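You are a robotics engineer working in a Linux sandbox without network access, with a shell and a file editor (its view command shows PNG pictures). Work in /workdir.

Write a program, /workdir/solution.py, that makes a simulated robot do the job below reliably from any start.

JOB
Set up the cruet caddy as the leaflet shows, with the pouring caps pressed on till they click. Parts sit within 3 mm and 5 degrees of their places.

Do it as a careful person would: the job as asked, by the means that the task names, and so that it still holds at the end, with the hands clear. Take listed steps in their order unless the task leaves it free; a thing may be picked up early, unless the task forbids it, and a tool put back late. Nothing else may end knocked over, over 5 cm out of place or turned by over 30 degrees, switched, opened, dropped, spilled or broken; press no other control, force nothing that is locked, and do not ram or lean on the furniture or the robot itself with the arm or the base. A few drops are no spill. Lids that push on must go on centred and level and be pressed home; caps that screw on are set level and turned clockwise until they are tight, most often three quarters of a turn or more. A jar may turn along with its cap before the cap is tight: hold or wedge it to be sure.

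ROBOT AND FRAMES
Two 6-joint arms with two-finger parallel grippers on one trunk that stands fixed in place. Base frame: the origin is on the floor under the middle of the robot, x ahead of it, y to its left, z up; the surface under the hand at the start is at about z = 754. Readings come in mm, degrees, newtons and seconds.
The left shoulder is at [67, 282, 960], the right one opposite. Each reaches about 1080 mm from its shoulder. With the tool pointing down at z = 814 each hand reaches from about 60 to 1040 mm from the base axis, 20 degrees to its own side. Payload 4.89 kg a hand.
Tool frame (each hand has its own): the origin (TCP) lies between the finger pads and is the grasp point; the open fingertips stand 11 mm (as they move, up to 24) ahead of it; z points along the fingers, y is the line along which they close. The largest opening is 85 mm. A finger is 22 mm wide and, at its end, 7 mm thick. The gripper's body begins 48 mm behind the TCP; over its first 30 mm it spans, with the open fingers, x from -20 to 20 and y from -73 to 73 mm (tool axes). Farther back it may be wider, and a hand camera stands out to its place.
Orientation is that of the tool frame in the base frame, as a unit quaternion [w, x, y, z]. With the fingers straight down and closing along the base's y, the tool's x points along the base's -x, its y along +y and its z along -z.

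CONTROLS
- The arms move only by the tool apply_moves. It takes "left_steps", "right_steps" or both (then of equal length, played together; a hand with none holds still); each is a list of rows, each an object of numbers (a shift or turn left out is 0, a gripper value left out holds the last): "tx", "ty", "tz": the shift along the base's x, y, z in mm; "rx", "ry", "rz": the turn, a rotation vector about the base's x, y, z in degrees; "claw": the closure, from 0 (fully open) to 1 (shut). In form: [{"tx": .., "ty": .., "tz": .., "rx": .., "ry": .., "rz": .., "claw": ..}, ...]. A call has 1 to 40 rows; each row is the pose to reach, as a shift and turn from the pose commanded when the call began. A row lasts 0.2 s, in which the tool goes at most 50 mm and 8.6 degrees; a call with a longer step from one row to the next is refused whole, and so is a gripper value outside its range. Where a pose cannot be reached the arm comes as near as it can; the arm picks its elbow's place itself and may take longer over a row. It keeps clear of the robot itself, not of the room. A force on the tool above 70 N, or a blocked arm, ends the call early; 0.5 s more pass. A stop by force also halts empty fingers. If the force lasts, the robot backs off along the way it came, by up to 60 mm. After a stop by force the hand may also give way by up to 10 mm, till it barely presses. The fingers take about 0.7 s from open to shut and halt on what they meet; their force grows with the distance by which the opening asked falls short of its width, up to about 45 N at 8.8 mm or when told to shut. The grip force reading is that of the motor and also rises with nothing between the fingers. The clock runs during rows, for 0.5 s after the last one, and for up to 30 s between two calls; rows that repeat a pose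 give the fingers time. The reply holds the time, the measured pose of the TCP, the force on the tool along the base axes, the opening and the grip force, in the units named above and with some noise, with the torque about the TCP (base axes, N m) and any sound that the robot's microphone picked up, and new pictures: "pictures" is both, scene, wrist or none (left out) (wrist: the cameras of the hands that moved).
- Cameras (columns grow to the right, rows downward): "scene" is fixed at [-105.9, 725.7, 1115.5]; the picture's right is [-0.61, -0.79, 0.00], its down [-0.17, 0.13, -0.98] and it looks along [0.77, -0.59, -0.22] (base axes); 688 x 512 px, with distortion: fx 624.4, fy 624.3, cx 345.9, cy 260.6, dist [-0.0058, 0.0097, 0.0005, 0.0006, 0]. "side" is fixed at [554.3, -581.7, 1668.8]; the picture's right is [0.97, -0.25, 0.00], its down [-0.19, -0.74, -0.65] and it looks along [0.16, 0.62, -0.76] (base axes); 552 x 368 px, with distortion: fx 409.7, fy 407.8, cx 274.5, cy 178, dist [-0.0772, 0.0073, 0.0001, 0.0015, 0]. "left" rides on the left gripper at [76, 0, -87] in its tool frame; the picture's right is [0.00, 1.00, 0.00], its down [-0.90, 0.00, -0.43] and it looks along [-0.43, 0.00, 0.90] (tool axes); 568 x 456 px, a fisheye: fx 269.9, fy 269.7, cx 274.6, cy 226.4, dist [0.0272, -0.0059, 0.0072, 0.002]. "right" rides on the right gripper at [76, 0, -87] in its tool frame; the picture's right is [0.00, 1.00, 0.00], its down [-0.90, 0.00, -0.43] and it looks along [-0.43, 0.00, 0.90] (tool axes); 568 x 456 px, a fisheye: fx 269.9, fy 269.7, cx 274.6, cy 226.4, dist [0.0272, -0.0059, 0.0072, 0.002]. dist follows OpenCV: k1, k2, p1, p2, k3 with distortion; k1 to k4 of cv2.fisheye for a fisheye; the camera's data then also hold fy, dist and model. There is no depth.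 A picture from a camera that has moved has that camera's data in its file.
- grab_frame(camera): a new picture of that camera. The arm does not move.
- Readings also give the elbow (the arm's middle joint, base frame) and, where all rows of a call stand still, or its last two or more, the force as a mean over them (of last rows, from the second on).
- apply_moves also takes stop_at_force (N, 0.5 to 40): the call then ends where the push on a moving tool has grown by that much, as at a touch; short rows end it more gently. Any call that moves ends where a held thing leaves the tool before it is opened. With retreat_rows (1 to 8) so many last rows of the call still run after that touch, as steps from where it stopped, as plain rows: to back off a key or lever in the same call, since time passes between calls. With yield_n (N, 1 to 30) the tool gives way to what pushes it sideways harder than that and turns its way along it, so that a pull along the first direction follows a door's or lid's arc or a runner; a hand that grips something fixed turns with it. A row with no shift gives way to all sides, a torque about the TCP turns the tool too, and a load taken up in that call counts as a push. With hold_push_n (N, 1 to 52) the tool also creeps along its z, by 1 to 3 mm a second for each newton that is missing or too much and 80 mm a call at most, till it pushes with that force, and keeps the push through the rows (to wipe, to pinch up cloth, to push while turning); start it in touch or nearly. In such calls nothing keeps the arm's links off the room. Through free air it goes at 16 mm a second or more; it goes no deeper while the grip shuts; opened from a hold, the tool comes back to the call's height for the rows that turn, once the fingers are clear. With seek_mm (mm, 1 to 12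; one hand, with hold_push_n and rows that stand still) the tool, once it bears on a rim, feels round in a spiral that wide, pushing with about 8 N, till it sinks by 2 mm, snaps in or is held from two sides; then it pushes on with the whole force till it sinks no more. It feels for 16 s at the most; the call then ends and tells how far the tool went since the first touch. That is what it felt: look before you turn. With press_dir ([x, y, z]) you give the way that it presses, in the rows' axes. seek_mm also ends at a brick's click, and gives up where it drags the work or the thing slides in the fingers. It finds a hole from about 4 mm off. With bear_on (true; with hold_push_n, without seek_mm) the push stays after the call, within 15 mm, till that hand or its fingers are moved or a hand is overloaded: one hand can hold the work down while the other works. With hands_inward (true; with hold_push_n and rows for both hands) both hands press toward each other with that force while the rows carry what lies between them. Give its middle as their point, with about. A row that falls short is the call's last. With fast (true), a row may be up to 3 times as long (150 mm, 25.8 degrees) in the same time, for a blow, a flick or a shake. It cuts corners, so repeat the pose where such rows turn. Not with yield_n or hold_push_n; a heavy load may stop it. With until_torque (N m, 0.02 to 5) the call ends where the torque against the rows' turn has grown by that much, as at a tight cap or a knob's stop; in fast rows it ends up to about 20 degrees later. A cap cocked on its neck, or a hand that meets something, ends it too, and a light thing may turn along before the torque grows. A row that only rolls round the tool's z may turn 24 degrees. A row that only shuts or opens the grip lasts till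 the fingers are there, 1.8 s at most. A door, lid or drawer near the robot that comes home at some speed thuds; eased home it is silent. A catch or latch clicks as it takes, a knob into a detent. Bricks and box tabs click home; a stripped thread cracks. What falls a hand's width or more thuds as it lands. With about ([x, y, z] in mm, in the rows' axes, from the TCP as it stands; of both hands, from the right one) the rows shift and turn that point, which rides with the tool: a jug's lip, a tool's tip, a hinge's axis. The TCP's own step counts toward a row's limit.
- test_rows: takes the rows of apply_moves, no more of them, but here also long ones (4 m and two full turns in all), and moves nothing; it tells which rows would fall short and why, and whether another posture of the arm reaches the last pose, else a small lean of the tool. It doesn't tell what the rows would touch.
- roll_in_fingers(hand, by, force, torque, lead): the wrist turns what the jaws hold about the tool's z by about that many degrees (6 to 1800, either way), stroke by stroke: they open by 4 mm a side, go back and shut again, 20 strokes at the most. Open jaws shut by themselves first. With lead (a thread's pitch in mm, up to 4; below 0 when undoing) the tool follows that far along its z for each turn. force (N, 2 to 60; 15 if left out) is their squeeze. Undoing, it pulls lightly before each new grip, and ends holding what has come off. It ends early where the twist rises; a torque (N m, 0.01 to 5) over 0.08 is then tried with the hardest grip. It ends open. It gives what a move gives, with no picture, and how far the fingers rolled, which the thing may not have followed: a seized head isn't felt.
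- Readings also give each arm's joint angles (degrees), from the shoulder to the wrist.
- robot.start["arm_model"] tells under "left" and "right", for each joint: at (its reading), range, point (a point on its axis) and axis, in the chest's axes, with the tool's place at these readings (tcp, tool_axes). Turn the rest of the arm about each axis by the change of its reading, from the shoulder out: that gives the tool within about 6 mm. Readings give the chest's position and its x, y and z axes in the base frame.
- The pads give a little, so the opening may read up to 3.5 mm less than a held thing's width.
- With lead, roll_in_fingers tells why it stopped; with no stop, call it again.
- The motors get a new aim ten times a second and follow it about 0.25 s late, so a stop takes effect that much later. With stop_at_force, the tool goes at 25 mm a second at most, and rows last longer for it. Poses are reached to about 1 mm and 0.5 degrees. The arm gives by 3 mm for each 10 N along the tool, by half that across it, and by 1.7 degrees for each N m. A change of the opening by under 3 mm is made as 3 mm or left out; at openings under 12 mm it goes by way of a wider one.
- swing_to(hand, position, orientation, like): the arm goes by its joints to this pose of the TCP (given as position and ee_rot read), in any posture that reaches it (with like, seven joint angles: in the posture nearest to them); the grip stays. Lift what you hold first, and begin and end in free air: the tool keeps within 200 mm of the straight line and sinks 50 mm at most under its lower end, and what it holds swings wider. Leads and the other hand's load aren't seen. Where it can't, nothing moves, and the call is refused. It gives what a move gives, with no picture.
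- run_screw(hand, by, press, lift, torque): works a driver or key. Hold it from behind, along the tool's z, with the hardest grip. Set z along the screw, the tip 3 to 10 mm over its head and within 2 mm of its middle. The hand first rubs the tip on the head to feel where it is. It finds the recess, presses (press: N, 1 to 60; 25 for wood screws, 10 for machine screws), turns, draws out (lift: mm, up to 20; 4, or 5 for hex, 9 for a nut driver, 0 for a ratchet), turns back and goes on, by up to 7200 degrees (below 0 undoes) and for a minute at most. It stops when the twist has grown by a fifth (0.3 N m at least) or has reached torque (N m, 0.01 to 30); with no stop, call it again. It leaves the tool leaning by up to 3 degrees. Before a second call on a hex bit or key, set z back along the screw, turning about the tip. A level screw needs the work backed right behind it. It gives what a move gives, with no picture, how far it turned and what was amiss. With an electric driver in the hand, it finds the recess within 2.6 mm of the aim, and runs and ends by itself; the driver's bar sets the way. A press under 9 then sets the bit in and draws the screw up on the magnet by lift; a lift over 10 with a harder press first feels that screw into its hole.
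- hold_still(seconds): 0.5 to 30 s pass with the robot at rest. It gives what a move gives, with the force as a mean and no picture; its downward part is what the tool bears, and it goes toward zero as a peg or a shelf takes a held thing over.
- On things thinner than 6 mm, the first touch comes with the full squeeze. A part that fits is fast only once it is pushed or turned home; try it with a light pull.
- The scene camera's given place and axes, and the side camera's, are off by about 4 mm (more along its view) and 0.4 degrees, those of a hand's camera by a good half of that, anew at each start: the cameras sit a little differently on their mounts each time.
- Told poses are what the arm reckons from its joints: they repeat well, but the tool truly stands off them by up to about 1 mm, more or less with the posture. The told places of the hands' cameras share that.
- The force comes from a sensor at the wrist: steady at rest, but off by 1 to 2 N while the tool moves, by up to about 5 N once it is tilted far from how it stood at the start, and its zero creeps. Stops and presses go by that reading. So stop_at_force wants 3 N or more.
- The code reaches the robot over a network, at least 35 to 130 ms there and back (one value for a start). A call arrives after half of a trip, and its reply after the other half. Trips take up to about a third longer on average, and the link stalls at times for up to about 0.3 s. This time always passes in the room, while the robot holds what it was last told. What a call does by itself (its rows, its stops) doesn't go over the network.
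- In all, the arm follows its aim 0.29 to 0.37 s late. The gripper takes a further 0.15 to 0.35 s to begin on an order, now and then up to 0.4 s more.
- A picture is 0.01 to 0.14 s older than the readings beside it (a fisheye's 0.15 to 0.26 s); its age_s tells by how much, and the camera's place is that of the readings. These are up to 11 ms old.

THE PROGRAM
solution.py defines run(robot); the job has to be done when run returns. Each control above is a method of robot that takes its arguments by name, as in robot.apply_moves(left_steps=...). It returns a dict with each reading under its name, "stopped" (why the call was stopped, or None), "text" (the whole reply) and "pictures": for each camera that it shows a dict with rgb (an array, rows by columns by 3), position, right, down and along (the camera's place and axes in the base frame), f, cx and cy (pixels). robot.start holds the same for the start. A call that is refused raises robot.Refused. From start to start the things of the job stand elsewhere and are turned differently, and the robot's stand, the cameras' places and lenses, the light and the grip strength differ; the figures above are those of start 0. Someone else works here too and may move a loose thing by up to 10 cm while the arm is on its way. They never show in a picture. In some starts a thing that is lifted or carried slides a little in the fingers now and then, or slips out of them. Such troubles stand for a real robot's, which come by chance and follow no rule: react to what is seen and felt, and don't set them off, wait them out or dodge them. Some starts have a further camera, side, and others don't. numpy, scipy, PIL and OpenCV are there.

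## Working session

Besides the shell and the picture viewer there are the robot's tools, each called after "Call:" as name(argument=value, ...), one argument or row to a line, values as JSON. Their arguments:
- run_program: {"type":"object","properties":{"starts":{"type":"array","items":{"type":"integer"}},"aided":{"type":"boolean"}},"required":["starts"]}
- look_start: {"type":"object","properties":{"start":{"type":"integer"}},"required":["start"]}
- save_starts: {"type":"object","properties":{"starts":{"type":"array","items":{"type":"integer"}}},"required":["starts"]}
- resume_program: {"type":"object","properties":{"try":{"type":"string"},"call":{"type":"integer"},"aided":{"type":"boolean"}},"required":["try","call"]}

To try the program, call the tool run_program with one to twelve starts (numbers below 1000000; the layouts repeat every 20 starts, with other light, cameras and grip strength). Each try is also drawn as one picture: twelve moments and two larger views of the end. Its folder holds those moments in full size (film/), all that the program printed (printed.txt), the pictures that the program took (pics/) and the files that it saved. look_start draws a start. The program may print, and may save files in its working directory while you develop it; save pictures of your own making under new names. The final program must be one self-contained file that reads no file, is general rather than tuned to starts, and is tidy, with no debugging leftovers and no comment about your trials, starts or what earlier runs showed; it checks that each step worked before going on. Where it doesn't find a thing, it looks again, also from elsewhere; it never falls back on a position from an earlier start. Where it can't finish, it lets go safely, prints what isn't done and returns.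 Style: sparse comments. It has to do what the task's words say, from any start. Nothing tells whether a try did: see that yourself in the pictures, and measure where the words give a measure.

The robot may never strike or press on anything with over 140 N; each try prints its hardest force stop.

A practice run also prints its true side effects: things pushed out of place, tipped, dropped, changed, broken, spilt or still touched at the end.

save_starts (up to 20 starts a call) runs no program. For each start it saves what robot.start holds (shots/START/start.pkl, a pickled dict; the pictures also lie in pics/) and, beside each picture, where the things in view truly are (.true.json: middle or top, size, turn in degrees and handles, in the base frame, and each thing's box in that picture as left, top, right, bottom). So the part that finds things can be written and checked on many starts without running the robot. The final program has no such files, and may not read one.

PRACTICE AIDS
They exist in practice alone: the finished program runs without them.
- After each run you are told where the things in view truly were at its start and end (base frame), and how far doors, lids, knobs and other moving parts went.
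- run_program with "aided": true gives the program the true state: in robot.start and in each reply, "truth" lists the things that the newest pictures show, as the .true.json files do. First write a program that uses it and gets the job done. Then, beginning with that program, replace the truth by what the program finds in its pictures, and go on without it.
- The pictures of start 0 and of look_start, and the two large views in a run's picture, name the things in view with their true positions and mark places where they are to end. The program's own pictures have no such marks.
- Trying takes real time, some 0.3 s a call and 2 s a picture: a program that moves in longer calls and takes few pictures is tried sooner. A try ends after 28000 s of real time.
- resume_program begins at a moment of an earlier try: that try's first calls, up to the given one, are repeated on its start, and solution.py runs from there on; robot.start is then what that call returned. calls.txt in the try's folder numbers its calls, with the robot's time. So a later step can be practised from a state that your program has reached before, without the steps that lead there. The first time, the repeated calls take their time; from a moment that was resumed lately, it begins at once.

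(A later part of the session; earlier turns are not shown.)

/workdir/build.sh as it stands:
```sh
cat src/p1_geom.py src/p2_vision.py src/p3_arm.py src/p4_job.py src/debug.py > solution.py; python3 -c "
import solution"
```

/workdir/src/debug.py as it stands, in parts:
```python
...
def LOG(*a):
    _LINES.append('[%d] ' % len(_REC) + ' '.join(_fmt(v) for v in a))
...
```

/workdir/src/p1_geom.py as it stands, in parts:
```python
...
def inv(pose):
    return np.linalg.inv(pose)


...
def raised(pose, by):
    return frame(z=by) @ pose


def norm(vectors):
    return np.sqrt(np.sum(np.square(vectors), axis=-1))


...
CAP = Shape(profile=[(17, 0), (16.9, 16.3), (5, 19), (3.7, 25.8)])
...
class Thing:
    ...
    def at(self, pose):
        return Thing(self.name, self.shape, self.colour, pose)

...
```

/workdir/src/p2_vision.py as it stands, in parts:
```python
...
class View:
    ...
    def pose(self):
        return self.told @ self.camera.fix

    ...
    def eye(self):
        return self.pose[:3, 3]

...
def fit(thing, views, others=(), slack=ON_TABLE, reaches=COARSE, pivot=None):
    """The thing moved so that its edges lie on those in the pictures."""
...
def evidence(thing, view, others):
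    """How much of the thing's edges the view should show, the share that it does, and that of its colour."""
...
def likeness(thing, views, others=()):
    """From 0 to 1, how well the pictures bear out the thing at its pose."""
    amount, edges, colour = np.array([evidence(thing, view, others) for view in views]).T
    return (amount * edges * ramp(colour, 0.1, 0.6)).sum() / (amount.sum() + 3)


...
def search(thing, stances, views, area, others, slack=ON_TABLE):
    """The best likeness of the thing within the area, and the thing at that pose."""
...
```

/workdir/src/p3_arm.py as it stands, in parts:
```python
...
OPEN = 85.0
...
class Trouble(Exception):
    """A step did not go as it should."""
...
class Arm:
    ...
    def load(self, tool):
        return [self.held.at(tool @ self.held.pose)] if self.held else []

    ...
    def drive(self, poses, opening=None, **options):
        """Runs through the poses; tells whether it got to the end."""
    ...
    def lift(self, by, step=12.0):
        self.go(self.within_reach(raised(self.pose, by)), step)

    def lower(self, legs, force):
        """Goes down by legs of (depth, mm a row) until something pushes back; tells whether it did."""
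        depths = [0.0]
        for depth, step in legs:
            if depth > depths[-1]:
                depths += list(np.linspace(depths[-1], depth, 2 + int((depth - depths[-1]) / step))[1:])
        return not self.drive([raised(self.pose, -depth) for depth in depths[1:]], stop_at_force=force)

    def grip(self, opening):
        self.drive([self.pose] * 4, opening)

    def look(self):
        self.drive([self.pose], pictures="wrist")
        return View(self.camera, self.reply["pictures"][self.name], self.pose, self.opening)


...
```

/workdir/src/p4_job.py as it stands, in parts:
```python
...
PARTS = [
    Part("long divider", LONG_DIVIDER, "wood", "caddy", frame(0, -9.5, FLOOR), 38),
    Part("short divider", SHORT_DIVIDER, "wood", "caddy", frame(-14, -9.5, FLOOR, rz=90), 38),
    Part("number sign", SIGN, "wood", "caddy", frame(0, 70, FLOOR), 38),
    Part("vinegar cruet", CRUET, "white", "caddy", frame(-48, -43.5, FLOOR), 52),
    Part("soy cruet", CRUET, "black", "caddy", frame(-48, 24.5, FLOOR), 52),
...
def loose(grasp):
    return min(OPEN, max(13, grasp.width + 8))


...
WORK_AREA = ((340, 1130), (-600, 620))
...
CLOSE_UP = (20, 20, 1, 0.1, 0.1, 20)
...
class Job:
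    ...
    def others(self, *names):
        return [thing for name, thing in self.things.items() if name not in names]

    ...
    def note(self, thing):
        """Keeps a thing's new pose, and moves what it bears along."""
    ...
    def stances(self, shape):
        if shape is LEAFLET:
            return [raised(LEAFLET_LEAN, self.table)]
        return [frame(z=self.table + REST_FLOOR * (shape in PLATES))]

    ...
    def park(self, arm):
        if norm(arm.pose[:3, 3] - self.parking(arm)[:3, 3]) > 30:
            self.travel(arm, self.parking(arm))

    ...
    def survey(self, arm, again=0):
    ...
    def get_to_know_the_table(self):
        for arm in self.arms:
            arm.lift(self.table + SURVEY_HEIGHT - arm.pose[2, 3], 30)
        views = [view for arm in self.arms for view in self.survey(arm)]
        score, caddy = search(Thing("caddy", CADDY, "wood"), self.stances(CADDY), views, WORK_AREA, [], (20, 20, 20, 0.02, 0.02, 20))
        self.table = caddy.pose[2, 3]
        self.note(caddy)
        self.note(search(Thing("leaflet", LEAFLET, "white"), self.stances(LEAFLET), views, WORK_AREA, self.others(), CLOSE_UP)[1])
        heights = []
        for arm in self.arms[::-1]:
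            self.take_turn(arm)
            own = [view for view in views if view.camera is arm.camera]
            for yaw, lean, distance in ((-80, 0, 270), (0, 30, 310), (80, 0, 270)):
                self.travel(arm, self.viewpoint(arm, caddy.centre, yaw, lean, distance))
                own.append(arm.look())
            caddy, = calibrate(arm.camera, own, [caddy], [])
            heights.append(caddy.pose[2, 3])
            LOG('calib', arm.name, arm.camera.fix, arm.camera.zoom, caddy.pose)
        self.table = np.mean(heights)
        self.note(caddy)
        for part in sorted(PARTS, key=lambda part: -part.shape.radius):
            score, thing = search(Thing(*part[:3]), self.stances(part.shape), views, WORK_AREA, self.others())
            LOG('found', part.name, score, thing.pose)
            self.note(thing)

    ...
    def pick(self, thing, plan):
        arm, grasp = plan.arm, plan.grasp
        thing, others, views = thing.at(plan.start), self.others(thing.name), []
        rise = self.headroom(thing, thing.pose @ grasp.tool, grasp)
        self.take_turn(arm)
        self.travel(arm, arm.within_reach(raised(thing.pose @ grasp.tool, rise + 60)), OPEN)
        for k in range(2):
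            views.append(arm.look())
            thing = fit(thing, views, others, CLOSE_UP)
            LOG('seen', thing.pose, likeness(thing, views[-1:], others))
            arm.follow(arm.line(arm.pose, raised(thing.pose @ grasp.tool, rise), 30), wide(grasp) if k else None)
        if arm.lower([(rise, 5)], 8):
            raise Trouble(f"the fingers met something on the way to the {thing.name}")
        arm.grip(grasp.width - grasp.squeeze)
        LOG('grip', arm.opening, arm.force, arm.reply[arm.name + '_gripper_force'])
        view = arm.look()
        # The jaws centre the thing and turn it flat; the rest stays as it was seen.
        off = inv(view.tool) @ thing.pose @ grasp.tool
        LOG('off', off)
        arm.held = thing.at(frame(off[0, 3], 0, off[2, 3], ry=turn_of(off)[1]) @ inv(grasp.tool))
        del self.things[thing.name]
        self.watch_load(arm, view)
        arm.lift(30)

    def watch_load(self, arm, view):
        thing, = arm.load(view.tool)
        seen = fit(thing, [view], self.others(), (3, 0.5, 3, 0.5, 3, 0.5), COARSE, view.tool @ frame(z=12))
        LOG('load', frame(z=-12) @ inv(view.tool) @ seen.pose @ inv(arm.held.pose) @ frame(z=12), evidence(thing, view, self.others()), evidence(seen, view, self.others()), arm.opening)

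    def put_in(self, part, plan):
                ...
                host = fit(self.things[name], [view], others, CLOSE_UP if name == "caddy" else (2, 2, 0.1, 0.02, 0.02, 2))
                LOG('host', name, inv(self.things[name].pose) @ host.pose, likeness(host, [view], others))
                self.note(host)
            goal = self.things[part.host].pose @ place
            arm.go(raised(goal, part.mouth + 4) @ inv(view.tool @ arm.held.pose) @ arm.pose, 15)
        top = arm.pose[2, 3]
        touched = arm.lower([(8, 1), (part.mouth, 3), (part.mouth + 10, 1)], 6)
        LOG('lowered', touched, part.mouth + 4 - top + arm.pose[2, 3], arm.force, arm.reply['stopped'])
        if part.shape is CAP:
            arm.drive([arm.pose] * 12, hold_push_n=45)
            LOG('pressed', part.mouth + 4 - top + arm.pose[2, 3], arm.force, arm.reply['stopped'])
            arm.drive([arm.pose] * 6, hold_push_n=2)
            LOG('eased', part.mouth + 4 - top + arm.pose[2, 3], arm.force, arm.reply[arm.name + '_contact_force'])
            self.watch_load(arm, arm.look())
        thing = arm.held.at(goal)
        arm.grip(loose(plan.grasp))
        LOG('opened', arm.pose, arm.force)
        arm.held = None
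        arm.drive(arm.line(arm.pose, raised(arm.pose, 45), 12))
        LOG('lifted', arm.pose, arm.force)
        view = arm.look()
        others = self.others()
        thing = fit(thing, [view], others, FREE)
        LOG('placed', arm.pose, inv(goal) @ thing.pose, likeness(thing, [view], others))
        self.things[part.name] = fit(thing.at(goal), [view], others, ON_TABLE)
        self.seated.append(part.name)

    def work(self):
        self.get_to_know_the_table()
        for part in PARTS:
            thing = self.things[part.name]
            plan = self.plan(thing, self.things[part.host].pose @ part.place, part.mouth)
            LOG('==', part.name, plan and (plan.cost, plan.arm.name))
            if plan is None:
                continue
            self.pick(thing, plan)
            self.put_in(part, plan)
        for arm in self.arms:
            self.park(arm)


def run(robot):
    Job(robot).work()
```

View /workdir/runs/006_start3/film.png

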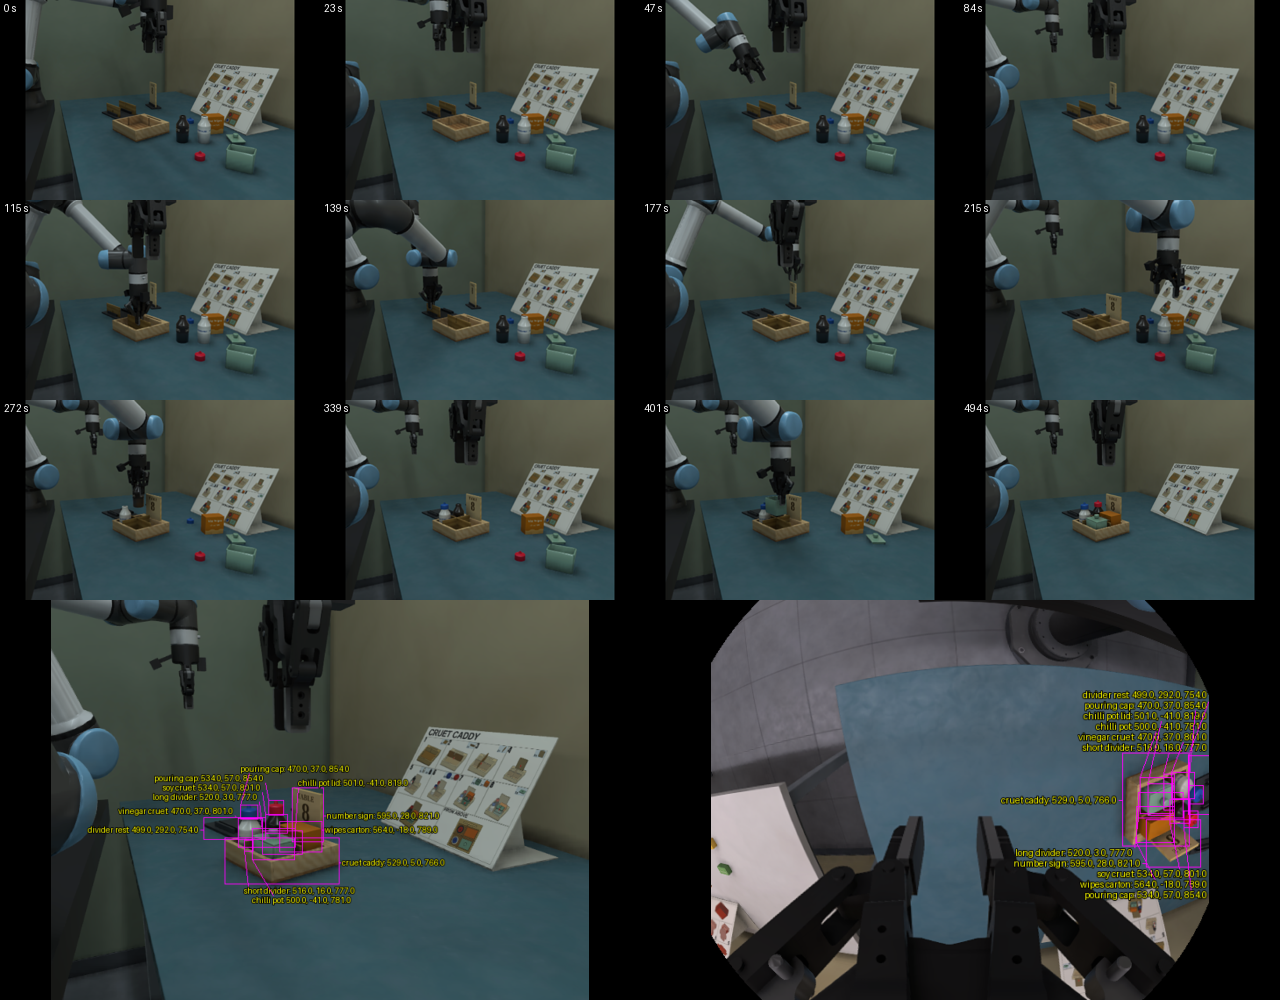

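```bash
cd /workdir && python3 - <<'E'
p='src/p4_job.py';s=open(p).read()
a=s.index("        if part.shape is CAP:\n            arm.drive");b=s.index("        view = arm.look()\n        others = self.others()\n")
s=s[:a]+"""        thing = arm.held.at(goal)
        arm.grip(loose(plan.grasp))
        arm.held = None
        if part.shape is CAP:
            arm.lift(27)
            arm.grip(14)
            top = arm.pose[2, 3]
            arm.lower([(25, 2)], 5)
            for k in range(8):
                LOG('press', arm.pose[2, 3] - top, arm.force)
                if arm.reply.get('heard'):
                    break
                arm.drive([raised(arm.pose, -2)] * 3)
            arm.drive([raised(arm.pose, 3 * j) for j in range(1, 8)])
        arm.lift(45)
"""+s[b:]
s=s.replace("""            thing = fit(thing, views, others, CLOSE_UP)
""","""            thing = fit(thing, views, others, CLOSE_UP)
            if likeness(thing, views[-1:], others) < 0.3:
                LOG('MOVED', k, likeness(thing, views[-1:], others))
                raise Trouble('moved')
""")
s=s.replace("""        view = arm.look()
        # The jaws""","""        if abs(arm.opening - grasp.width) > 2.5:
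            raise Trouble('no grip')
        view = arm.look()
        # The jaws""")
s=s.replace("""        arm.lift(30)
""","""        arm.lift(30)
        self.watch_load(arm, arm.look())
""")
s=s.replace("""self.others()), arm.opening)
""","""self.others()), arm.opening, arm.force)
        if evidence(seen, view, self.others())[2] < 0.15:
            raise Trouble('lost')
""")
a=s.index("        for part in PARTS:\n            thing = self.things[part.name]\n            plan");b=s.index("        for arm in self.arms:\n            self.park(arm)")
s=s[:a]+"""        for part in PARTS:
            for attempt in range(3):
                thing = self.things[part.name]
                plan = self.plan(thing, self.things[part.host].pose @ part.place, part.mouth)
                LOG('==', part.name, plan and (plan.cost, plan.arm.name))
                if plan is None:
                    break
                try:
                    self.pick(thing, plan)
                    self.put_in(part, plan)
                    break
                except Trouble as trouble:
                    arm = plan.arm
                    LOG('TROUBLE', trouble, arm.pose, arm.opening, arm.reply['text'][-300:])
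                    arm.look()
                    arm.grip(OPEN if plan.grasp.width > 20 else 20)
                    arm.held = None
                    arm.lift(60)
                    views = [view for arm in self.arms for view in self.survey(arm)]
                    score, thing = search(Thing(*part[:3]), self.stances(part.shape), views, WORK_AREA, self.others(part.name))
                    LOG('refound', score)
                    if score < 0.45:
                        return
                    self.note(thing)
"""+s[b:]
open(p,'w').write(s)
E
sh build.sh
python3 -c "
import pickle
s,rec=pickle.load(open('runs/006_start3/rec.pkl','rb'))
for n,k,r in rec[140:142]:
    if r.get('truth'): print(r['truth'][:3] if isinstance(r['truth'],list) else r['truth'].keys())
"
```

```text
[{'name': 'cruet caddy', 'centre': [529.0, 5.0, 766.0], 'size': [178.0, 169.0, 46.0], 'yaw': -71.0, 'tilt': 0, 'foot_top_z': [743.0, 789.0]}, {'name': 'long divider', 'centre': [520.0, 3.0, 777.0], 'size': [165.0, 6.0, 52.0], 'yaw': -71.0, 'tilt': 0, 'foot_top_z': [751.0, 803.0]}, {'name': 'short divider', 'centre': [516.0, 16.0, 777.0], 'size': [137.0, 6.0, 52.0], 'yaw': -161.0, 'tilt': 0, 'foot_top_z': [751.0, 803.0]}]
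[{'name': 'cruet caddy', 'centre': [529.0, 5.0, 766.0], 'size': [178.0, 169.0, 46.0], 'yaw': -71.0, 'tilt': 0, 'foot_top_z': [743.0, 789.0]}, {'name': 'long divider', 'centre': [520.0, 3.0, 777.0], 'size': [165.0, 6.0, 52.0], 'yaw': -71.0, 'tilt': 0, 'foot_top_z': [751.0, 803.0]}, {'name': 'short divider', 'centre': [516.0, 16.0, 777.0], 'size': [137.0, 6.0, 52.0], 'yaw': -161.0, 'tilt': 0, 'foot_top_z': [751.0, 803.0]}]
```

Call:
run_program(
  starts=[41,44,48,49,53,54,56,58,59,43],
  aided=true,
)

```text
start 41: the program ran to its end; ended at 544 s after 249 calls; force stops 0; side effects: none; picture: runs/007_start41/film.png
truly, at the start (base frame, mm): cruet caddy middle [618.0, 56.0, 767.0], turned -115.0 degrees; long divider middle [737.0, 297.0, 778.0], turned -115.0 degrees; short divider middle [661.0, 332.0, 778.0], turned -115.0 degrees; number sign middle [894.0, 279.0, 822.0], turned -106.0 degrees; soy cruet middle [756.0, -121.0, 794.0], turned -124.0 degrees; vinegar cruet middle [590.0, -149.0, 794.0], turned -18.0 degrees; chilli pot middle [831.0, -2.0, 774.0], turned -41.0 degrees; chilli pot lid middle [748.0, -392.0, 759.0], turned -163.0 degrees; wipes carton middle [909.0, -315.0, 782.0], turned 32.0 degrees; pouring cap middle [600.0, -248.0, 757.0], turned -121.0 degrees; pouring cap middle [737.0, -236.0, 757.0], turned -59.0 degrees; divider rest middle [699.0, 314.0, 755.0], turned -115.0 degrees; sign rest middle [894.0, 279.0, 755.0], turned -106.0 degrees
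truly, at the end (base frame, mm): cruet caddy middle [618.0, 56.0, 767.0], turned -115.0 degrees; long divider middle [609.0, 60.0, 778.0], turned -115.0 degrees; short divider middle [615.0, 73.0, 779.0], turned 155.0 degrees; number sign middle [681.0, 26.0, 823.0], turned -115.0 degrees; soy cruet middle [661.0, 89.0, 802.0], turned -171.0 degrees; vinegar cruet middle [600.0, 118.0, 802.0], turned 13.0 degrees; chilli pot middle [562.0, 46.0, 782.0], turned 63.0 degrees; chilli pot lid middle [563.0, 46.0, 820.0], turned -118.0 degrees; wipes carton middle [625.0, 16.0, 790.0], turned 64.0 degrees; pouring cap middle [661.0, 89.0, 855.0], turned -145.0 degrees; pouring cap middle [600.0, 118.0, 855.0], turned -25.0 degrees

start 44: the program ran to its end; ended at 524 s after 248 calls; force stops 0; side effects: none; picture: runs/007_start44/film.png
truly, at the start (base frame, mm): cruet caddy middle [492.0, 70.0, 773.0], turned -117.0 degrees; long divider middle [711.0, 446.0, 784.0], turned -97.0 degrees; short divider middle [627.0, 456.0, 784.0], turned -97.0 degrees; number sign middle [834.0, 295.0, 828.0], turned -127.0 degrees; soy cruet middle [790.0, 175.0, 800.0], turned 91.0 degrees; vinegar cruet middle [792.0, -92.0, 800.0], turned 95.0 degrees; chilli pot middle [860.0, -17.0, 780.0], turned -179.0 degrees; chilli pot lid middle [818.0, -294.0, 764.0], turned 79.0 degrees; wipes carton middle [682.0, -239.0, 787.0], turned 148.0 degrees; pouring cap middle [655.0, 249.0, 763.0], turned 114.0 degrees; pouring cap middle [517.0, -243.0, 763.0], turned 95.0 degrees; divider rest middle [669.0, 451.0, 761.0], turned -97.0 degrees
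truly, at the end (base frame, mm): cruet caddy middle [492.0, 70.0, 773.0], turned -117.0 degrees; long divider middle [484.0, 74.0, 784.0], turned -117.0 degrees; short divider middle [490.0, 86.0, 784.0], turned 153.0 degrees; number sign middle [554.0, 37.0, 828.0], turned -117.0 degrees; soy cruet middle [536.0, 101.0, 808.0], turned 71.0 degrees; vinegar cruet middle [475.0, 132.0, 808.0], turned 146.0 degrees; chilli pot middle [437.0, 59.0, 788.0], turned -117.0 degrees; chilli pot lid middle [440.0, 58.0, 830.0], turned 63.0 degrees; wipes carton middle [498.0, 29.0, 795.0], turned 63.0 degrees; pouring cap middle [536.0, 101.0, 861.0], turned 106.0 degrees; pouring cap middle [475.0, 132.0, 861.0], turned 125.0 degrees; divider rest middle [669.0, 451.0, 761.0], turned -97.0 degrees

start 48: the program ran to its end; ended at 593 s after 280 calls; force stops 0; side effects: none; picture: runs/007_start48/film.png
truly, at the start (base frame, mm): cruet caddy middle [568.0, 67.0, 780.0], turned 96.0 degrees; long divider middle [670.0, 303.0, 791.0], turned -81.0 degrees; short divider middle [587.0, 289.0, 791.0], turned -81.0 degrees; number sign middle [784.0, 223.0, 835.0], turned -67.0 degrees; soy cruet middle [806.0, -84.0, 807.0], turned 143.0 degrees; vinegar cruet middle [616.0, -305.0, 807.0], turned -80.0 degrees; chilli pot middle [606.0, -131.0, 787.0], turned 126.0 degrees; chilli pot lid middle [524.0, -384.0, 771.0], turned -137.0 degrees; wipes carton middle [728.0, -278.0, 794.0], turned -78.0 degrees; pouring cap middle [777.0, -370.0, 770.0], turned -103.0 degrees; pouring cap middle [696.0, -183.0, 770.0], turned 161.0 degrees; divider rest middle [629.0, 296.0, 768.0], turned -81.0 degrees; sign rest middle [784.0, 223.0, 768.0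], turned -67.0 degrees
truly, at the end (base frame, mm): cruet caddy middle [568.0, 68.0, 780.0], turned 96.0 degrees; long divider middle [578.0, 68.0, 791.0], turned 96.0 degrees; short divider middle [579.0, 55.0, 791.0], turned 6.0 degrees; number sign middle [500.0, 49.0, 839.0], turned -84.0 degrees; soy cruet middle [550.0, 18.0, 815.0], turned 122.0 degrees; vinegar cruet middle [617.0, 24.0, 815.0], turned -50.0 degrees; chilli pot middle [609.0, 107.0, 795.0], turned 96.0 degrees; chilli pot lid middle [609.0, 106.0, 832.0], turned -83.0 degrees; wipes carton middle [540.0, 99.0, 802.0], turned -84.0 degrees; pouring cap middle [550.0, 18.0, 868.0], turned -42.0 degrees; pouring cap middle [617.0, 24.0, 868.0], turned -79.0 degrees; divider rest middle [629.0, 296.0, 768.0], turned -81.0 degrees

start 49: the program ran to its end; ended at 658 s after 327 calls; force stops 0; side effects: none; picture: runs/007_start49/film.png
truly, at the start (base frame, mm): cruet caddy middle [729.0, 64.0, 766.0], turned -33.0 degrees; long divider middle [669.0, 313.0, 777.0], turned -87.0 degrees; short divider middle [586.0, 308.0, 777.0], turned -87.0 degrees; number sign middle [806.0, 326.0, 821.0], turned -73.0 degrees; soy cruet middle [607.0, -287.0, 793.0], turned 89.0 degrees; vinegar cruet middle [619.0, -465.0, 793.0], turned -40.0 degrees; chilli pot middle [544.0, -140.0, 773.0], turned -95.0 degrees; chilli pot lid middle [816.0, -152.0, 757.0], turned 128.0 degrees; wipes carton middle [818.0, -329.0, 780.0], turned 58.0 degrees; pouring cap middle [682.0, -163.0, 756.0], turned 151.0 degrees; pouring cap middle [489.0, 51.0, 756.0], turned 43.0 degrees; divider rest middle [627.0, 311.0, 754.0], turned -87.0 degrees; sign rest middle [806.0, 326.0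, 754.0], turned -73.0 degrees
truly, at the end (base frame, mm): cruet caddy middle [730.0, 64.0, 766.0], turned -33.0 degrees; long divider middle [720.0, 55.0, 796.0], turned -33.0 degrees; short divider middle [709.0, 63.0, 799.0], turned 59.0 degrees; number sign middle [827.0, 193.0, 751.0], turned -35.0 degrees; soy cruet middle [699.0, 114.0, 801.0], turned 165.0 degrees; vinegar cruet middle [661.0, 50.0, 801.0], turned 8.0 degrees; chilli pot middle [732.0, 7.0, 781.0], turned -33.0 degrees; chilli pot lid middle [732.0, 7.0, 818.0], turned 147.0 degrees; wipes carton middle [819.0, -328.0, 780.0], turned 59.0 degrees; pouring cap middle [699.0, 114.0, 854.0], turned 179.0 degrees; pouring cap middle [661.0, 50.0, 854.0], turned 42.0 degrees; divider rest middle [627.0, 311.0, 754.0], turned -87.0 degrees

start 53: the program ran to its end; ended at 518 s after 244 calls; force stops 0; side effects: none; picture: runs/007_start53/film.png
truly, at the start (base frame, mm): cruet caddy middle [647.0, 106.0, 780.0], turned 111.0 degrees; long divider middle [592.0, 397.0, 791.0], turned -67.0 degrees; short divider middle [515.0, 365.0, 791.0], turned -67.0 degrees; number sign middle [863.0, 372.0, 835.0], turned -73.0 degrees; soy cruet middle [616.0, -97.0, 807.0], turned 117.0 degrees; vinegar cruet middle [437.0, 31.0, 807.0], turned -112.0 degrees; chilli pot middle [718.0, -355.0, 787.0], turned -35.0 degrees; chilli pot lid middle [819.0, -143.0, 772.0], turned -96.0 degrees; wipes carton middle [854.0, -322.0, 795.0], turned 116.0 degrees; pouring cap middle [396.0, -200.0, 770.0], turned -170.0 degrees; pouring cap middle [613.0, -204.0, 770.0], turned 169.0 degrees; divider rest middle [553.0, 381.0, 768.0], turned -67.0 degrees; sign rest middle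 [863.0, 372.0, 768.0], turned -73.0 degrees
truly, at the end (base frame, mm): cruet caddy middle [648.0, 106.0, 780.0], turned 110.0 degrees; long divider middle [656.0, 110.0, 791.0], turned 110.0 degrees; short divider middle [662.0, 97.0, 791.0], turned 20.0 degrees; number sign middle [582.0, 82.0, 835.0], turned -70.0 degrees; soy cruet middle [641.0, 52.0, 815.0], turned 111.0 degrees; vinegar cruet middle [705.0, 77.0, 815.0], turned -112.0 degrees; chilli pot middle [679.0, 154.0, 795.0], turned 111.0 degrees; chilli pot lid middle [679.0, 154.0, 833.0], turned -69.0 degrees; wipes carton middle [613.0, 130.0, 803.0], turned 110.0 degrees; pouring cap middle [641.0, 52.0, 868.0], turned -150.0 degrees; pouring cap middle [705.0, 77.0, 868.0], turned -154.0 degrees; divider rest middle [553.0, 381.0, 768.0], turned -67.0 degrees

start 54: the program ran to its end; ended at 533 s after 251 calls; force stops 0; side effects: none; picture: runs/007_start54/film.png
truly, at the start (base frame, mm): cruet caddy middle [772.0, -6.0, 781.0], turned 81.0 degrees; long divider middle [677.0, 287.0, 792.0], turned -111.0 degrees; short divider middle [599.0, 317.0, 792.0], turned -111.0 degrees; number sign middle [832.0, 238.0, 836.0], turned -95.0 degrees; soy cruet middle [728.0, -173.0, 808.0], turned -73.0 degrees; vinegar cruet middle [587.0, 71.0, 808.0], turned 139.0 degrees; chilli pot middle [489.0, -172.0, 788.0], turned 47.0 degrees; chilli pot lid middle [815.0, -229.0, 772.0], turned 117.0 degrees; wipes carton middle [720.0, -336.0, 795.0], turned -61.0 degrees; pouring cap middle [636.0, -145.0, 771.0], turned -84.0 degrees; pouring cap middle [826.0, -402.0, 771.0], turned -171.0 degrees; divider rest middle [638.0, 302.0, 769.0], turned -111.0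 degrees; sign rest middle [832.0, 238.0, 769.0], turned -95.0 degrees; leaflet middle [1018.0, 31.0, 891.0], turned -98.0 degrees
truly, at the end (base frame, mm): cruet caddy middle [772.0, -6.0, 781.0], turned 81.0 degrees; long divider middle [781.0, -7.0, 792.0], turned 81.0 degrees; short divider middle [779.0, -21.0, 792.0], turned 171.0 degrees; number sign middle [703.0, 6.0, 836.0], turned 81.0 degrees; soy cruet middle [741.0, -50.0, 816.0], turned -99.0 degrees; vinegar cruet middle [807.0, -62.0, 816.0], turned 118.0 degrees; chilli pot middle [820.0, 22.0, 796.0], turned 81.0 degrees; chilli pot lid middle [821.0, 21.0, 833.0], turned 81.0 degrees; wipes carton middle [752.0, 32.0, 803.0], turned -99.0 degrees; pouring cap middle [741.0, -50.0, 869.0], turned -95.0 degrees; pouring cap middle [807.0, -62.0, 869.0], turned -139.0 degrees

start 56: the program ran to its end; ended at 520 s after 245 calls; force stops 0; side effects: none; picture: runs/007_start56/film.png
truly, at the start (base frame, mm): cruet caddy middle [558.0, 23.0, 772.0], turned 99.0 degrees; long divider middle [635.0, 316.0, 783.0], turned -83.0 degrees; short divider middle [551.0, 306.0, 783.0], turned -83.0 degrees; number sign middle [727.0, 226.0, 827.0], turned -72.0 degrees; soy cruet middle [728.0, -37.0, 799.0], turned -46.0 degrees; vinegar cruet middle [631.0, -156.0, 799.0], turned -1.0 degrees; chilli pot middle [517.0, -298.0, 779.0], turned -151.0 degrees; chilli pot lid middle [840.0, -236.0, 763.0], turned 4.0 degrees; wipes carton middle [702.0, -424.0, 786.0], turned 41.0 degrees; pouring cap middle [617.0, -320.0, 762.0], turned 45.0 degrees; pouring cap middle [722.0, -297.0, 762.0], turned -92.0 degrees; divider rest middle [593.0, 311.0, 760.0], turned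 -83.0 degrees; sign rest middle [727.0, 226.0, 760.0], turned -72.0 degrees; leaflet middle [951.0, 101.0, 882.0], turned -84.0 degrees
truly, at the end (base frame, mm): cruet caddy middle [557.0, 23.0, 772.0], turned 99.0 degrees; long divider middle [566.0, 25.0, 783.0], turned 99.0 degrees; short divider middle [570.0, 12.0, 808.0], turned 9.0 degrees; number sign middle [488.0, 12.0, 827.0], turned -81.0 degrees; soy cruet middle [540.0, -27.0, 807.0], turned -57.0 degrees; vinegar cruet middle [607.0, -17.0, 807.0], turned -19.0 degrees; chilli pot middle [596.0, 63.0, 787.0], turned -80.0 degrees; chilli pot lid middle [597.0, 63.0, 824.0], turned 101.0 degrees; wipes carton middle [527.0, 53.0, 794.0], turned 100.0 degrees; pouring cap middle [540.0, -27.0, 860.0], turned 55.0 degrees; pouring cap middle [607.0, -17.0, 860.0], turned -88.0 degrees; divider rest middle [593.0, 311.0, 760.0], turned -83.0 degrees

start 58: the program ran to its end; ended at 544 s after 246 calls; force stops 0; side effects: none; picture: runs/007_start58/film.png
truly, at the start (base frame, mm): cruet caddy middle [659.0, 65.0, 766.0], turned -171.0 degrees; long divider middle [651.0, 343.0, 777.0], turned -112.0 degrees; short divider middle [573.0, 374.0, 777.0], turned -112.0 degrees; number sign middle [811.0, 326.0, 821.0], turned -107.0 degrees; soy cruet middle [732.0, -125.0, 793.0], turned -5.0 degrees; vinegar cruet middle [803.0, -245.0, 793.0], turned 47.0 degrees; chilli pot middle [489.0, -227.0, 773.0], turned 142.0 degrees; chilli pot lid middle [801.0, -363.0, 758.0], turned 15.0 degrees; wipes carton middle [610.0, -363.0, 781.0], turned 142.0 degrees; pouring cap middle [834.0, 182.0, 756.0], turned -49.0 degrees; pouring cap middle [510.0, -20.0, 756.0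], turned 50.0 degrees; divider rest middle [612.0, 359.0, 754.0], turned -112.0 degrees; sign rest middle [811.0, 326.0, 754.0], turned -107.0 degrees
truly, at the end (base frame, mm): cruet caddy middle [659.0, 65.0, 766.0], turned -171.0 degrees; long divider middle [657.0, 75.0, 777.0], turned -171.0 degrees; short divider middle [672.0, 77.0, 777.0], turned 98.0 degrees; number sign middle [670.0, -4.0, 821.0], turned -171.0 degrees; soy cruet middle [711.0, 48.0, 801.0], turned -98.0 degrees; vinegar cruet middle [700.0, 114.0, 801.0], turned 85.0 degrees; chilli pot middle [617.0, 103.0, 781.0], turned -171.0 degrees; chilli pot lid middle [617.0, 104.0, 819.0], turned 9.0 degrees; wipes carton middle [629.0, 36.0, 789.0], turned 9.0 degrees; pouring cap middle [711.0, 48.0, 854.0], turned -112.0 degrees; pouring cap middle [700.0, 114.0, 854.0], turned 64.0 degrees; divider rest middle [612.0, 359.0, 754.0], turned -112.0 degrees

start 59: the program ran to its end; ended at 511 s after 246 calls; force stops 0; side effects: none; picture: runs/007_start59/film.png
truly, at the start (base frame, mm): cruet caddy middle [570.0, 41.0, 765.0], turned 171.0 degrees; long divider middle [616.0, 287.0, 776.0], turned -67.0 degrees; short divider middle [539.0, 254.0, 776.0], turned -67.0 degrees; number sign middle [749.0, 303.0, 820.0], turned -92.0 degrees; soy cruet middle [775.0, 149.0, 792.0], turned -98.0 degrees; vinegar cruet middle [646.0, -219.0, 792.0], turned 75.0 degrees; chilli pot middle [480.0, -296.0, 772.0], turned -107.0 degrees; chilli pot lid middle [707.0, -115.0, 757.0], turned 158.0 degrees; wipes carton middle [828.0, -237.0, 780.0], turned -165.0 degrees; pouring cap middle [714.0, 38.0, 755.0], turned 105.0 degrees; pouring cap middle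 [564.0, -181.0, 755.0], turned 19.0 degrees; divider rest middle [577.0, 270.0, 753.0], turned -67.0 degrees; sign rest middle [749.0, 303.0, 753.0], turned -92.0 degrees; leaflet middle [995.0, 101.0, 875.0], turned -89.0 degrees
truly, at the end (base frame, mm): cruet caddy middle [570.0, 41.0, 765.0], turned 171.0 degrees; long divider middle [572.0, 51.0, 776.0], turned 171.0 degrees; short divider middle [586.0, 49.0, 776.0], turned -99.0 degrees; number sign middle [559.0, -28.0, 820.0], turned 171.0 degrees; soy cruet middle [614.0, 9.0, 800.0], turned 180.0 degrees; vinegar cruet middle [624.0, 77.0, 800.0], turned 108.0 degrees; chilli pot middle [543.0, 90.0, 780.0], turned 171.0 degrees; chilli pot lid middle [544.0, 91.0, 818.0], turned 171.0 degrees; wipes carton middle [533.0, 22.0, 788.0], turned 171.0 degrees; pouring cap middle [614.0, 9.0, 853.0], turned -4.0 degrees; pouring cap middle [624.0, 77.0, 853.0], turned 58.0 degrees; divider rest middle [577.0, 270.0, 753.0], turned -67.0 degrees

start 43: the program ran to its end; ended at 594 s after 271 calls; force stops 0; side effects: none; picture: runs/007_start43/film.png
truly, at the start (base frame, mm): cruet caddy middle [529.0, 5.0, 766.0], turned -71.0 degrees; long divider middle [539.0, 306.0, 777.0], turned -71.0 degrees; short divider middle [460.0, 279.0, 777.0], turned -71.0 degrees; number sign middle [720.0, 403.0, 821.0], turned -89.0 degrees; soy cruet middle [648.0, -153.0, 793.0], turned -81.0 degrees; vinegar cruet middle [720.0, -187.0, 793.0], turned -174.0 degrees; chilli pot middle [718.0, -399.0, 773.0], turned -49.0 degrees; chilli pot lid middle [840.0, -219.0, 758.0], turned -109.0 degrees; wipes carton middle [809.0, -106.0, 781.0], turned 171.0 degrees; pouring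 cap middle [636.0, -307.0, 756.0], turned -78.0 degrees; pouring cap middle [783.0, 40.0, 756.0], turned -87.0 degrees; divider rest middle [499.0, 293.0, 754.0], turned -71.0 degrees
truly, at the end (base frame, mm): cruet caddy middle [529.0, 6.0, 766.0], turned -71.0 degrees; long divider middle [520.0, 2.0, 777.0], turned -71.0 degrees; short divider middle [516.0, 16.0, 777.0], turned -161.0 degrees; number sign middle [595.0, 28.0, 821.0], turned 109.0 degrees; soy cruet middle [536.0, 59.0, 801.0], turned -68.0 degrees; vinegar cruet middle [472.0, 36.0, 801.0], turned -145.0 degrees; chilli pot middle [499.0, -41.0, 781.0], turned -71.0 degrees; chilli pot lid middle [500.0, -41.0, 819.0], turned -71.0 degrees; wipes carton middle [562.0, -18.0, 789.0], turned 109.0 degrees; pouring cap middle [536.0, 59.0, 854.0], turned -48.0 degrees; pouring cap middle [472.0, 36.0, 854.0], turned -117.0 degrees; divider rest middle [499.0, 293.0, 754.0], turned -71.0 degrees
```

```bash
cd /workdir && cat > an.py <<'E'
import sys,pickle,glob,re
import numpy as np
from scipy.spatial.transform import Rotation
np.set_printoptions(precision=1,suppress=True,linewidth=170)
def tool(r,h):
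    w,x,y,z=r[h+'_ee_rot'];T=np.eye(4);T[:3,:3]=Rotation.from_quat([x,y,z,w]).as_matrix();T[:3,3]=r[h+'_position'];return T
for d in sys.argv[1:]:
    s,rec=pickle.load(open(d+'/rec.pkl','rb'))
    print('##',d)
    last={};held={}
    for i,(n,k,r) in enumerate(rec):
        st=r.get('stopped') or ''
        if st and 'changed by as much' not in st: print(' ',i+1,'STOP',st[:130])
        if r.get('heard') and r['heard']!='snap': print(' ',i+1,'heard',r['heard'])
        caps=[t for t in r.get('truth') or [] if t['name']=='pouring cap']
        for t in r.get('truth') or []:
            c=np.array(t['centre']);nm=t['name']
            inh=None
            for h in('left','right'):
                l=(np.linalg.inv(tool(r,h))@np.r_[c,1])[:3]
                if r[h+'_gripper_force']>2 and np.linalg.norm(l[:2])<42 and abs(l[2])<95 and 'rest' not in nm and 'caddy' not in nm and (abs(l[1])<4 or nm=='chilli pot'): inh=l
            if inh is not None:
                if nm in held and i-held[nm][2]<8 and (np.linalg.norm(inh-held[nm][0])>1.7 or abs(t['tilt']-held[nm][1])>1) and last.get(nm) is not None and np.linalg.norm(c-last[nm])>2: print(' ',i+1,'slide',nm,inh-held[nm][0],'tilt',held[nm][1],t['tilt'])
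                held[nm]=(inh,t['tilt'],i)
            elif nm in last and nm!='pouring cap' and np.linalg.norm(c[:2]-last[nm][:2])>4: print(' ',i+1,'moved',nm,last[nm],c-last[nm],'yaw',last[nm+'y'],t['yaw'],'tilt',t['tilt'])
            last[nm]=c;last[nm+'y']=t['yaw']
E
python3 an.py runs/007_*; grep -H "TROUBLE\|MOVED\|refound\|None$" runs/007_*/log.txt | cut -c10-150
```

```text
## runs/007_start41
## runs/007_start43
## runs/007_start44
  175 slide pouring cap [0.2 0.3 0.3] tilt 0 3
  187 STOP stopped in row 7 (left hand): the held thing left the tool; the commanded pose is now the measured one
  244 slide chilli pot lid [-0.5 -0.2 -0.4] tilt 0 7
## runs/007_start48
  45 STOP stopped in row 8 (left hand): the held thing left the tool; the commanded pose is now the measured one
  45 heard thud
  45 moved long divider [670. 303. 821.] [  1.  -5. -30.] yaw -80.0 -81.0 tilt 0
  77 slide long divider [-1.6 -0.7 -0.5] tilt 0 0
  121 moved number sign [499.  61. 872.] [  1. -12. -33.] yaw -84.0 -84.0 tilt 65
  154 slide soy cruet [0.5 0.3 2.4] tilt 0 1
  189 STOP stopped in row 6 (right hand): the held thing left the tool; the commanded pose is now the measured one
  218 STOP stopped in row 6 (right hand): the held thing left the tool; the commanded pose is now the measured one
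  232 slide chilli pot [-0.1  0.1  2.3] tilt 0 0
## runs/007_start49
  51 moved long divider [718.  48. 814.] [ -5.   4. -18.] yaw -33.0 -33.0 tilt 15
  70 moved short divider [707.  55. 819.] [ -1.   4. -11.] yaw 56.0 58.0 tilt 13
  71 moved long divider [714.  52. 796.] [ 4.  3. -1.] yaw -33.0 -33.0 tilt 27
  128 moved soy cruet [703. 111. 821.] [ -4.   2. -20.] yaw 165.0 165.0 tilt 0
  146 moved number sign [763. 116. 859.] [  64.   77. -108.] yaw -36.0 -35.0 tilt 88
  198 slide chilli pot [0.1 0.5 3.9] tilt 0 0
  215 STOP stopped in row 4 (right hand): the held thing left the tool; the commanded pose is now the measured one
## runs/007_start53
  184 STOP stopped in row 5 (right hand): the held thing left the tool; the commanded pose is now the measured one
  240 slide chilli pot [ -2.1  -0.1 -11.7] tilt 0 0
## runs/007_start54
  223 slide wipes carton [0.5 0.5 3.8] tilt 0 0
  228 slide wipes carton [ 0.2  1.2 -2.1] tilt 0 0
## runs/007_start56
  45 slide long divider [-0.2 -0.4  4.3] tilt 0 1
  64 slide short divider [0.  0.2 1.6] tilt 0 2
  171 slide pouring cap [ 0.8  0.1 -3.3] tilt 0 0
  198 slide chilli pot [-0.1  0.3  5.5] tilt 0 0
## runs/007_start58
## runs/007_start59
start43/log.txt:[137] MOVED 1 0.00
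start43/log.txt:[137] TROUBLE moved <784.10 39.80 801.10 | 30.92 177.09 -0.18> 85.20 th: 58.0
start43/log.txt:[158] refound 0.87
start48/log.txt:[45] TROUBLE the left arm fell short: stopped in row 8 (left hand): the held thing left the tool; the commanded pose is now t
start48/log.txt:[66] refound 0.95
start49/log.txt:[220] TROUBLE lost <770.20 64.80 912.70 | 84.79 -158.78 0.18> 78.30 _width: 78.3
start49/log.txt:[240] refound 0.90
start49/log.txt:[253] TROUBLE lost <771.40 64.40 913.00 | -84.77 158.40 0.90> 78.30 _width: 78.3
start49/log.txt:[273] refound 0.87
start49/log.txt:[286] TROUBLE lost <771.00 64.50 912.30 | -84.47 158.17 0.18> 78.30 _width: 78.3
start49/log.txt:[306] refound 0.91
start56/log.txt:[176] lowered False -3.40 (1.00 0.70 5.60) None
```

```bash
cd /workdir && f(){ sed -n "$2" runs/007_start$1/log.txt | sed 's/stopped in row.*//' | grep -v '^\[[0-9]*\]   \* {.stopped.: .$' | cut -c1-150; }; echo 49; f 49 '1,/== short/p'; echo 48; f 48 '/== long/,/== short/p' | head -12; f 48 '/== number/,/== vin/p'; echo 56;  f 56 '/== long/,/== number/p'
```

```text
49
[26] calib left <-2.91 -0.68 2.86 | 0.01 0.42 0.26> 1.00 <724.31 55.54 742.61 | -0.01 -0.03 -33.37>
[33] calib right <1.19 1.14 -3.62 | -0.07 0.30 -0.05> 1.00 <723.81 55.46 741.83 | -0.00 -0.04 -33.40>
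[33] found long divider 0.95 <669.52 312.95 750.49 | 0.00 -0.00 -86.74>
[33] found number sign 0.86 <805.65 326.55 750.29 | 0.00 0.00 107.25>
[33] found short divider 0.89 <585.62 307.88 750.33 | 0.00 0.00 93.32>
[33] found vinegar cruet 0.84 <619.64 -465.46 742.10 | 0.00 -0.00 -3.83>
[33] found soy cruet 0.82 <607.94 -287.05 742.18 | -0.00 -0.00 -1.64>
[33] found wipes carton 0.96 <818.55 -328.67 741.91 | -0.00 -0.00 58.45>
[33] found chilli pot 0.88 <543.83 -140.56 741.97 | 0.00 0.00 85.45>
[33] found pot lid 0.90 <816.84 -152.55 742.27 | 0.00 0.00 128.22>
[33] found blue cap 0.93 <489.11 51.06 742.23 | 0.00 0.00 -0.38>
[33] found red cap 0.96 <682.63 -162.83 742.23 | -0.00 0.00 -1.70>
[33] == long divider (7.69 left)
[36] seen <669.51 313.88 750.09 | -0.00 -0.00 -86.64> 0.96
[38] seen <669.45 313.46 748.91 | -0.02 -0.00 -86.69> 0.95
[41] grip 6.10 (-0.20 -0.56 1.17) 40.00
[42] off <-0.06 0.48 -0.50 | -0.17 -0.11 -0.08>
[42] load <-0.11 -0.19 0.02 | 0.48 -0.49 0.01> (66.42 0.98 1.00) (73.21 0.99 1.00) 6.10 (-0.18 -0.56 1.21)
[44] load <-0.17 -0.21 -0.05 | 0.62 -1.01 0.03> (66.42 0.95 1.00) (99.85 0.99 1.00) 6.10 (0.28 -0.59 0.19)
[46] load <0.06 -0.24 0.31 | 0.42 0.73 0.11> (66.42 0.94 1.00) (72.48 0.93 1.00) 6.10 (-0.20 -0.68 0.52)
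[46] host caddy <0.24 0.44 0.91 | 0.01 -0.04 0.06> 0.50
[48] load <0.12 -0.29 0.37 | 0.44 0.97 0.20> (66.42 0.92 1.00) (72.77 0.91 1.00) 6.10 (-0.22 -1.09 0.87)
[48] host caddy <-0.12 0.21 0.17 | 0.00 -0.03 0.02> 0.51
[50] lowered True 36.20 (0.00 -0.50 1.20) 
[53] placed <722.80 45.70 882.90 | -51.62 -172.32 -0.00> <-4.83 -0.68 1.14 | -0.79 4.94 0.14> 0.95
[53] == short divider (20.17 left)
48
[33] == long divider (8.33 left)
[36] seen <670.24 302.82 765.41 | 0.01 0.00 -80.53> 0.97
[38] seen <670.16 303.17 764.13 | 0.01 0.01 -80.54> 0.97
[41] grip 5.90 (0.57 -0.16 0.70) 33.40
[42] off <-0.26 0.41 0.18 | 0.13 0.37 0.24>
[42] load <-0.07 0.09 0.52 | -0.06 -1.08 0.03> (41.89 0.97 1.00) (42.19 0.98 1.00) 5.90 (0.55 -0.20 0.71)
[44] load <-0.12 0.20 1.23 | -0.27 -1.82 0.07> (64.89 0.94 1.00) (65.66 1.00 1.00) 5.90 (0.72 0.51 -0.78)
[45] TROUBLE the left arm fell short: 
left joints allow a turn about the tool's z of: [260.0, -80.0]
chest position: [0.0, 0.1, 960.2]
chest axes: [[1.0, 0.0, 0.0], [0.0, 1.0, 0.0], [0.0, 0.0, 1.0]]
heard: thud
[104] == number sign (7.94 left)
[106] seen <784.36 222.95 765.02 | 0.00 0.01 -66.81> 0.41
[108] seen <784.36 222.75 764.81 | 0.00 0.01 -66.83> 0.50
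[111] grip 8.10 (0.70 0.58 0.08) 34.20
[112] off <0.09 -0.13 -0.24 | -0.30 0.01 -0.03>
[112] load <0.44 -0.16 0.19 | 0.08 0.37 -0.05> (54.05 0.95 0.50) (54.96 0.98 0.43) 8.10 (0.73 0.63 0.14)
[114] load <-0.15 -0.10 0.91 | -0.21 -0.01 0.10> (58.62 0.91 0.48) (58.23 0.94 0.52) 8.10 (0.22 0.17 -0.67)
[116] load <0.30 -0.13 0.46 | 0.02 0.11 0.08> (58.63 0.96 1.00) (58.33 0.97 1.00) 8.10 (0.38 0.55 -0.65)
[116] host caddy <0.38 -0.27 -0.02 | -0.01 -0.02 -0.01> 0.97
[118] load <0.73 -0.29 -0.18 | 0.52 0.44 0.10> (58.63 0.88 1.00) (66.12 0.99 1.00) 8.10 (0.64 0.34 -0.50)
[118] host caddy <-0.27 0.01 -0.02 | -0.00 -0.01 -0.01> 0.97
[120] lowered True 35.80 (0.80 0.50 0.60) 
[123] placed <499.40 60.50 980.70 | -120.10 -133.77 -0.18> <-8.18 2.60 -5.30 | 1.22 0.95 0.22> 0.90
[123] == vinegar cruet (10.82 right)
56
[33] == long divider (8.20 left)
[36] seen <634.26 315.01 756.57 | 0.00 0.00 -83.35> 0.97
[38] seen <634.23 315.51 756.12 | 0.02 0.01 -83.36> 0.96
[41] grip 6.00 (0.28 0.07 0.38) 41.40
[42] off <-0.66 -0.02 -0.77 | -0.14 -0.18 -0.03>
[42] load <-0.38 -0.01 0.84 | 0.00 -0.82 0.00> (38.77 0.98 1.00) (38.74 0.99 1.00) 6.00 (0.23 0.06 0.44)
[44] load <-0.43 0.04 1.17 | 0.01 -1.10 0.05> (38.77 0.98 1.00) (38.78 0.99 1.00) 6.00 (-0.06 0.01 -0.62)
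[46] load <-0.81 0.03 2.98 | 0.01 -1.50 -0.09> (38.77 0.92 1.00) (38.79 0.98 1.00) 6.00 (0.10 0.02 -0.11)
[46] host caddy <0.33 -0.10 0.47 | -0.00 0.04 0.01> 0.93
[48] load <-0.76 0.02 2.82 | 0.01 -1.12 -0.09> (38.77 0.83 1.00) (38.72 0.93 1.00) 6.00 (0.35 0.14 -0.07)
[48] host caddy <-0.14 0.07 -0.09 | -0.02 0.04 0.02> 0.96
[50] lowered True 4.60 (0.60 -0.40 2.00) 
[53] placed <566.20 30.00 857.00 | 117.38 136.46 0.54> <-0.47 -1.32 -1.32 | -1.14 0.72 -0.39> 0.92
[53] == short divider (19.26 left)
[55] seen <550.70 305.93 756.25 | 0.00 0.00 96.50> 0.98
[57] seen <550.87 305.46 755.81 | 0.00 0.01 96.45> 0.97
[60] grip 6.00 (0.31 0.05 0.21) 41.70
[61] off <0.17 -0.20 -0.04 | -0.02 -0.18 0.01>
[61] load <0.25 -0.02 -0.52 | -0.13 -0.31 0.04> (45.84 0.97 0.97) (45.35 0.97 0.97) 6.00 (0.32 0.04 0.24)
[63] load <0.18 -0.05 -0.32 | -0.07 -0.47 0.08> (49.84 0.97 0.91) (49.07 0.98 0.93) 6.00 (0.08 -0.20 -0.71)
[65] load <-0.52 -0.19 3.58 | 0.01 1.71 0.21> (49.84 0.85 1.00) (49.75 0.95 1.00) 6.00 (0.16 -0.09 -0.07)
[65] host caddy <0.05 -0.00 0.03 | -0.05 -0.02 -0.02> 0.95
[67] load <-0.32 -0.18 3.23 | -0.04 1.83 0.19> (49.85 0.82 1.00) (51.94 0.92 1.00) 6.00 (0.18 0.00 -0.26)
[67] host caddy <0.06 0.13 -0.14 | -0.03 -0.02 0.03> 0.94
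[69] lowered True 33.90 (0.20 -0.20 0.00) 
[72] placed <551.00 8.60 887.80 | -14.02 179.22 -0.54> <3.81 0.89 15.79 | 0.95 0.90 -0.12> 0.93
[72] == number sign (7.88 left)
```

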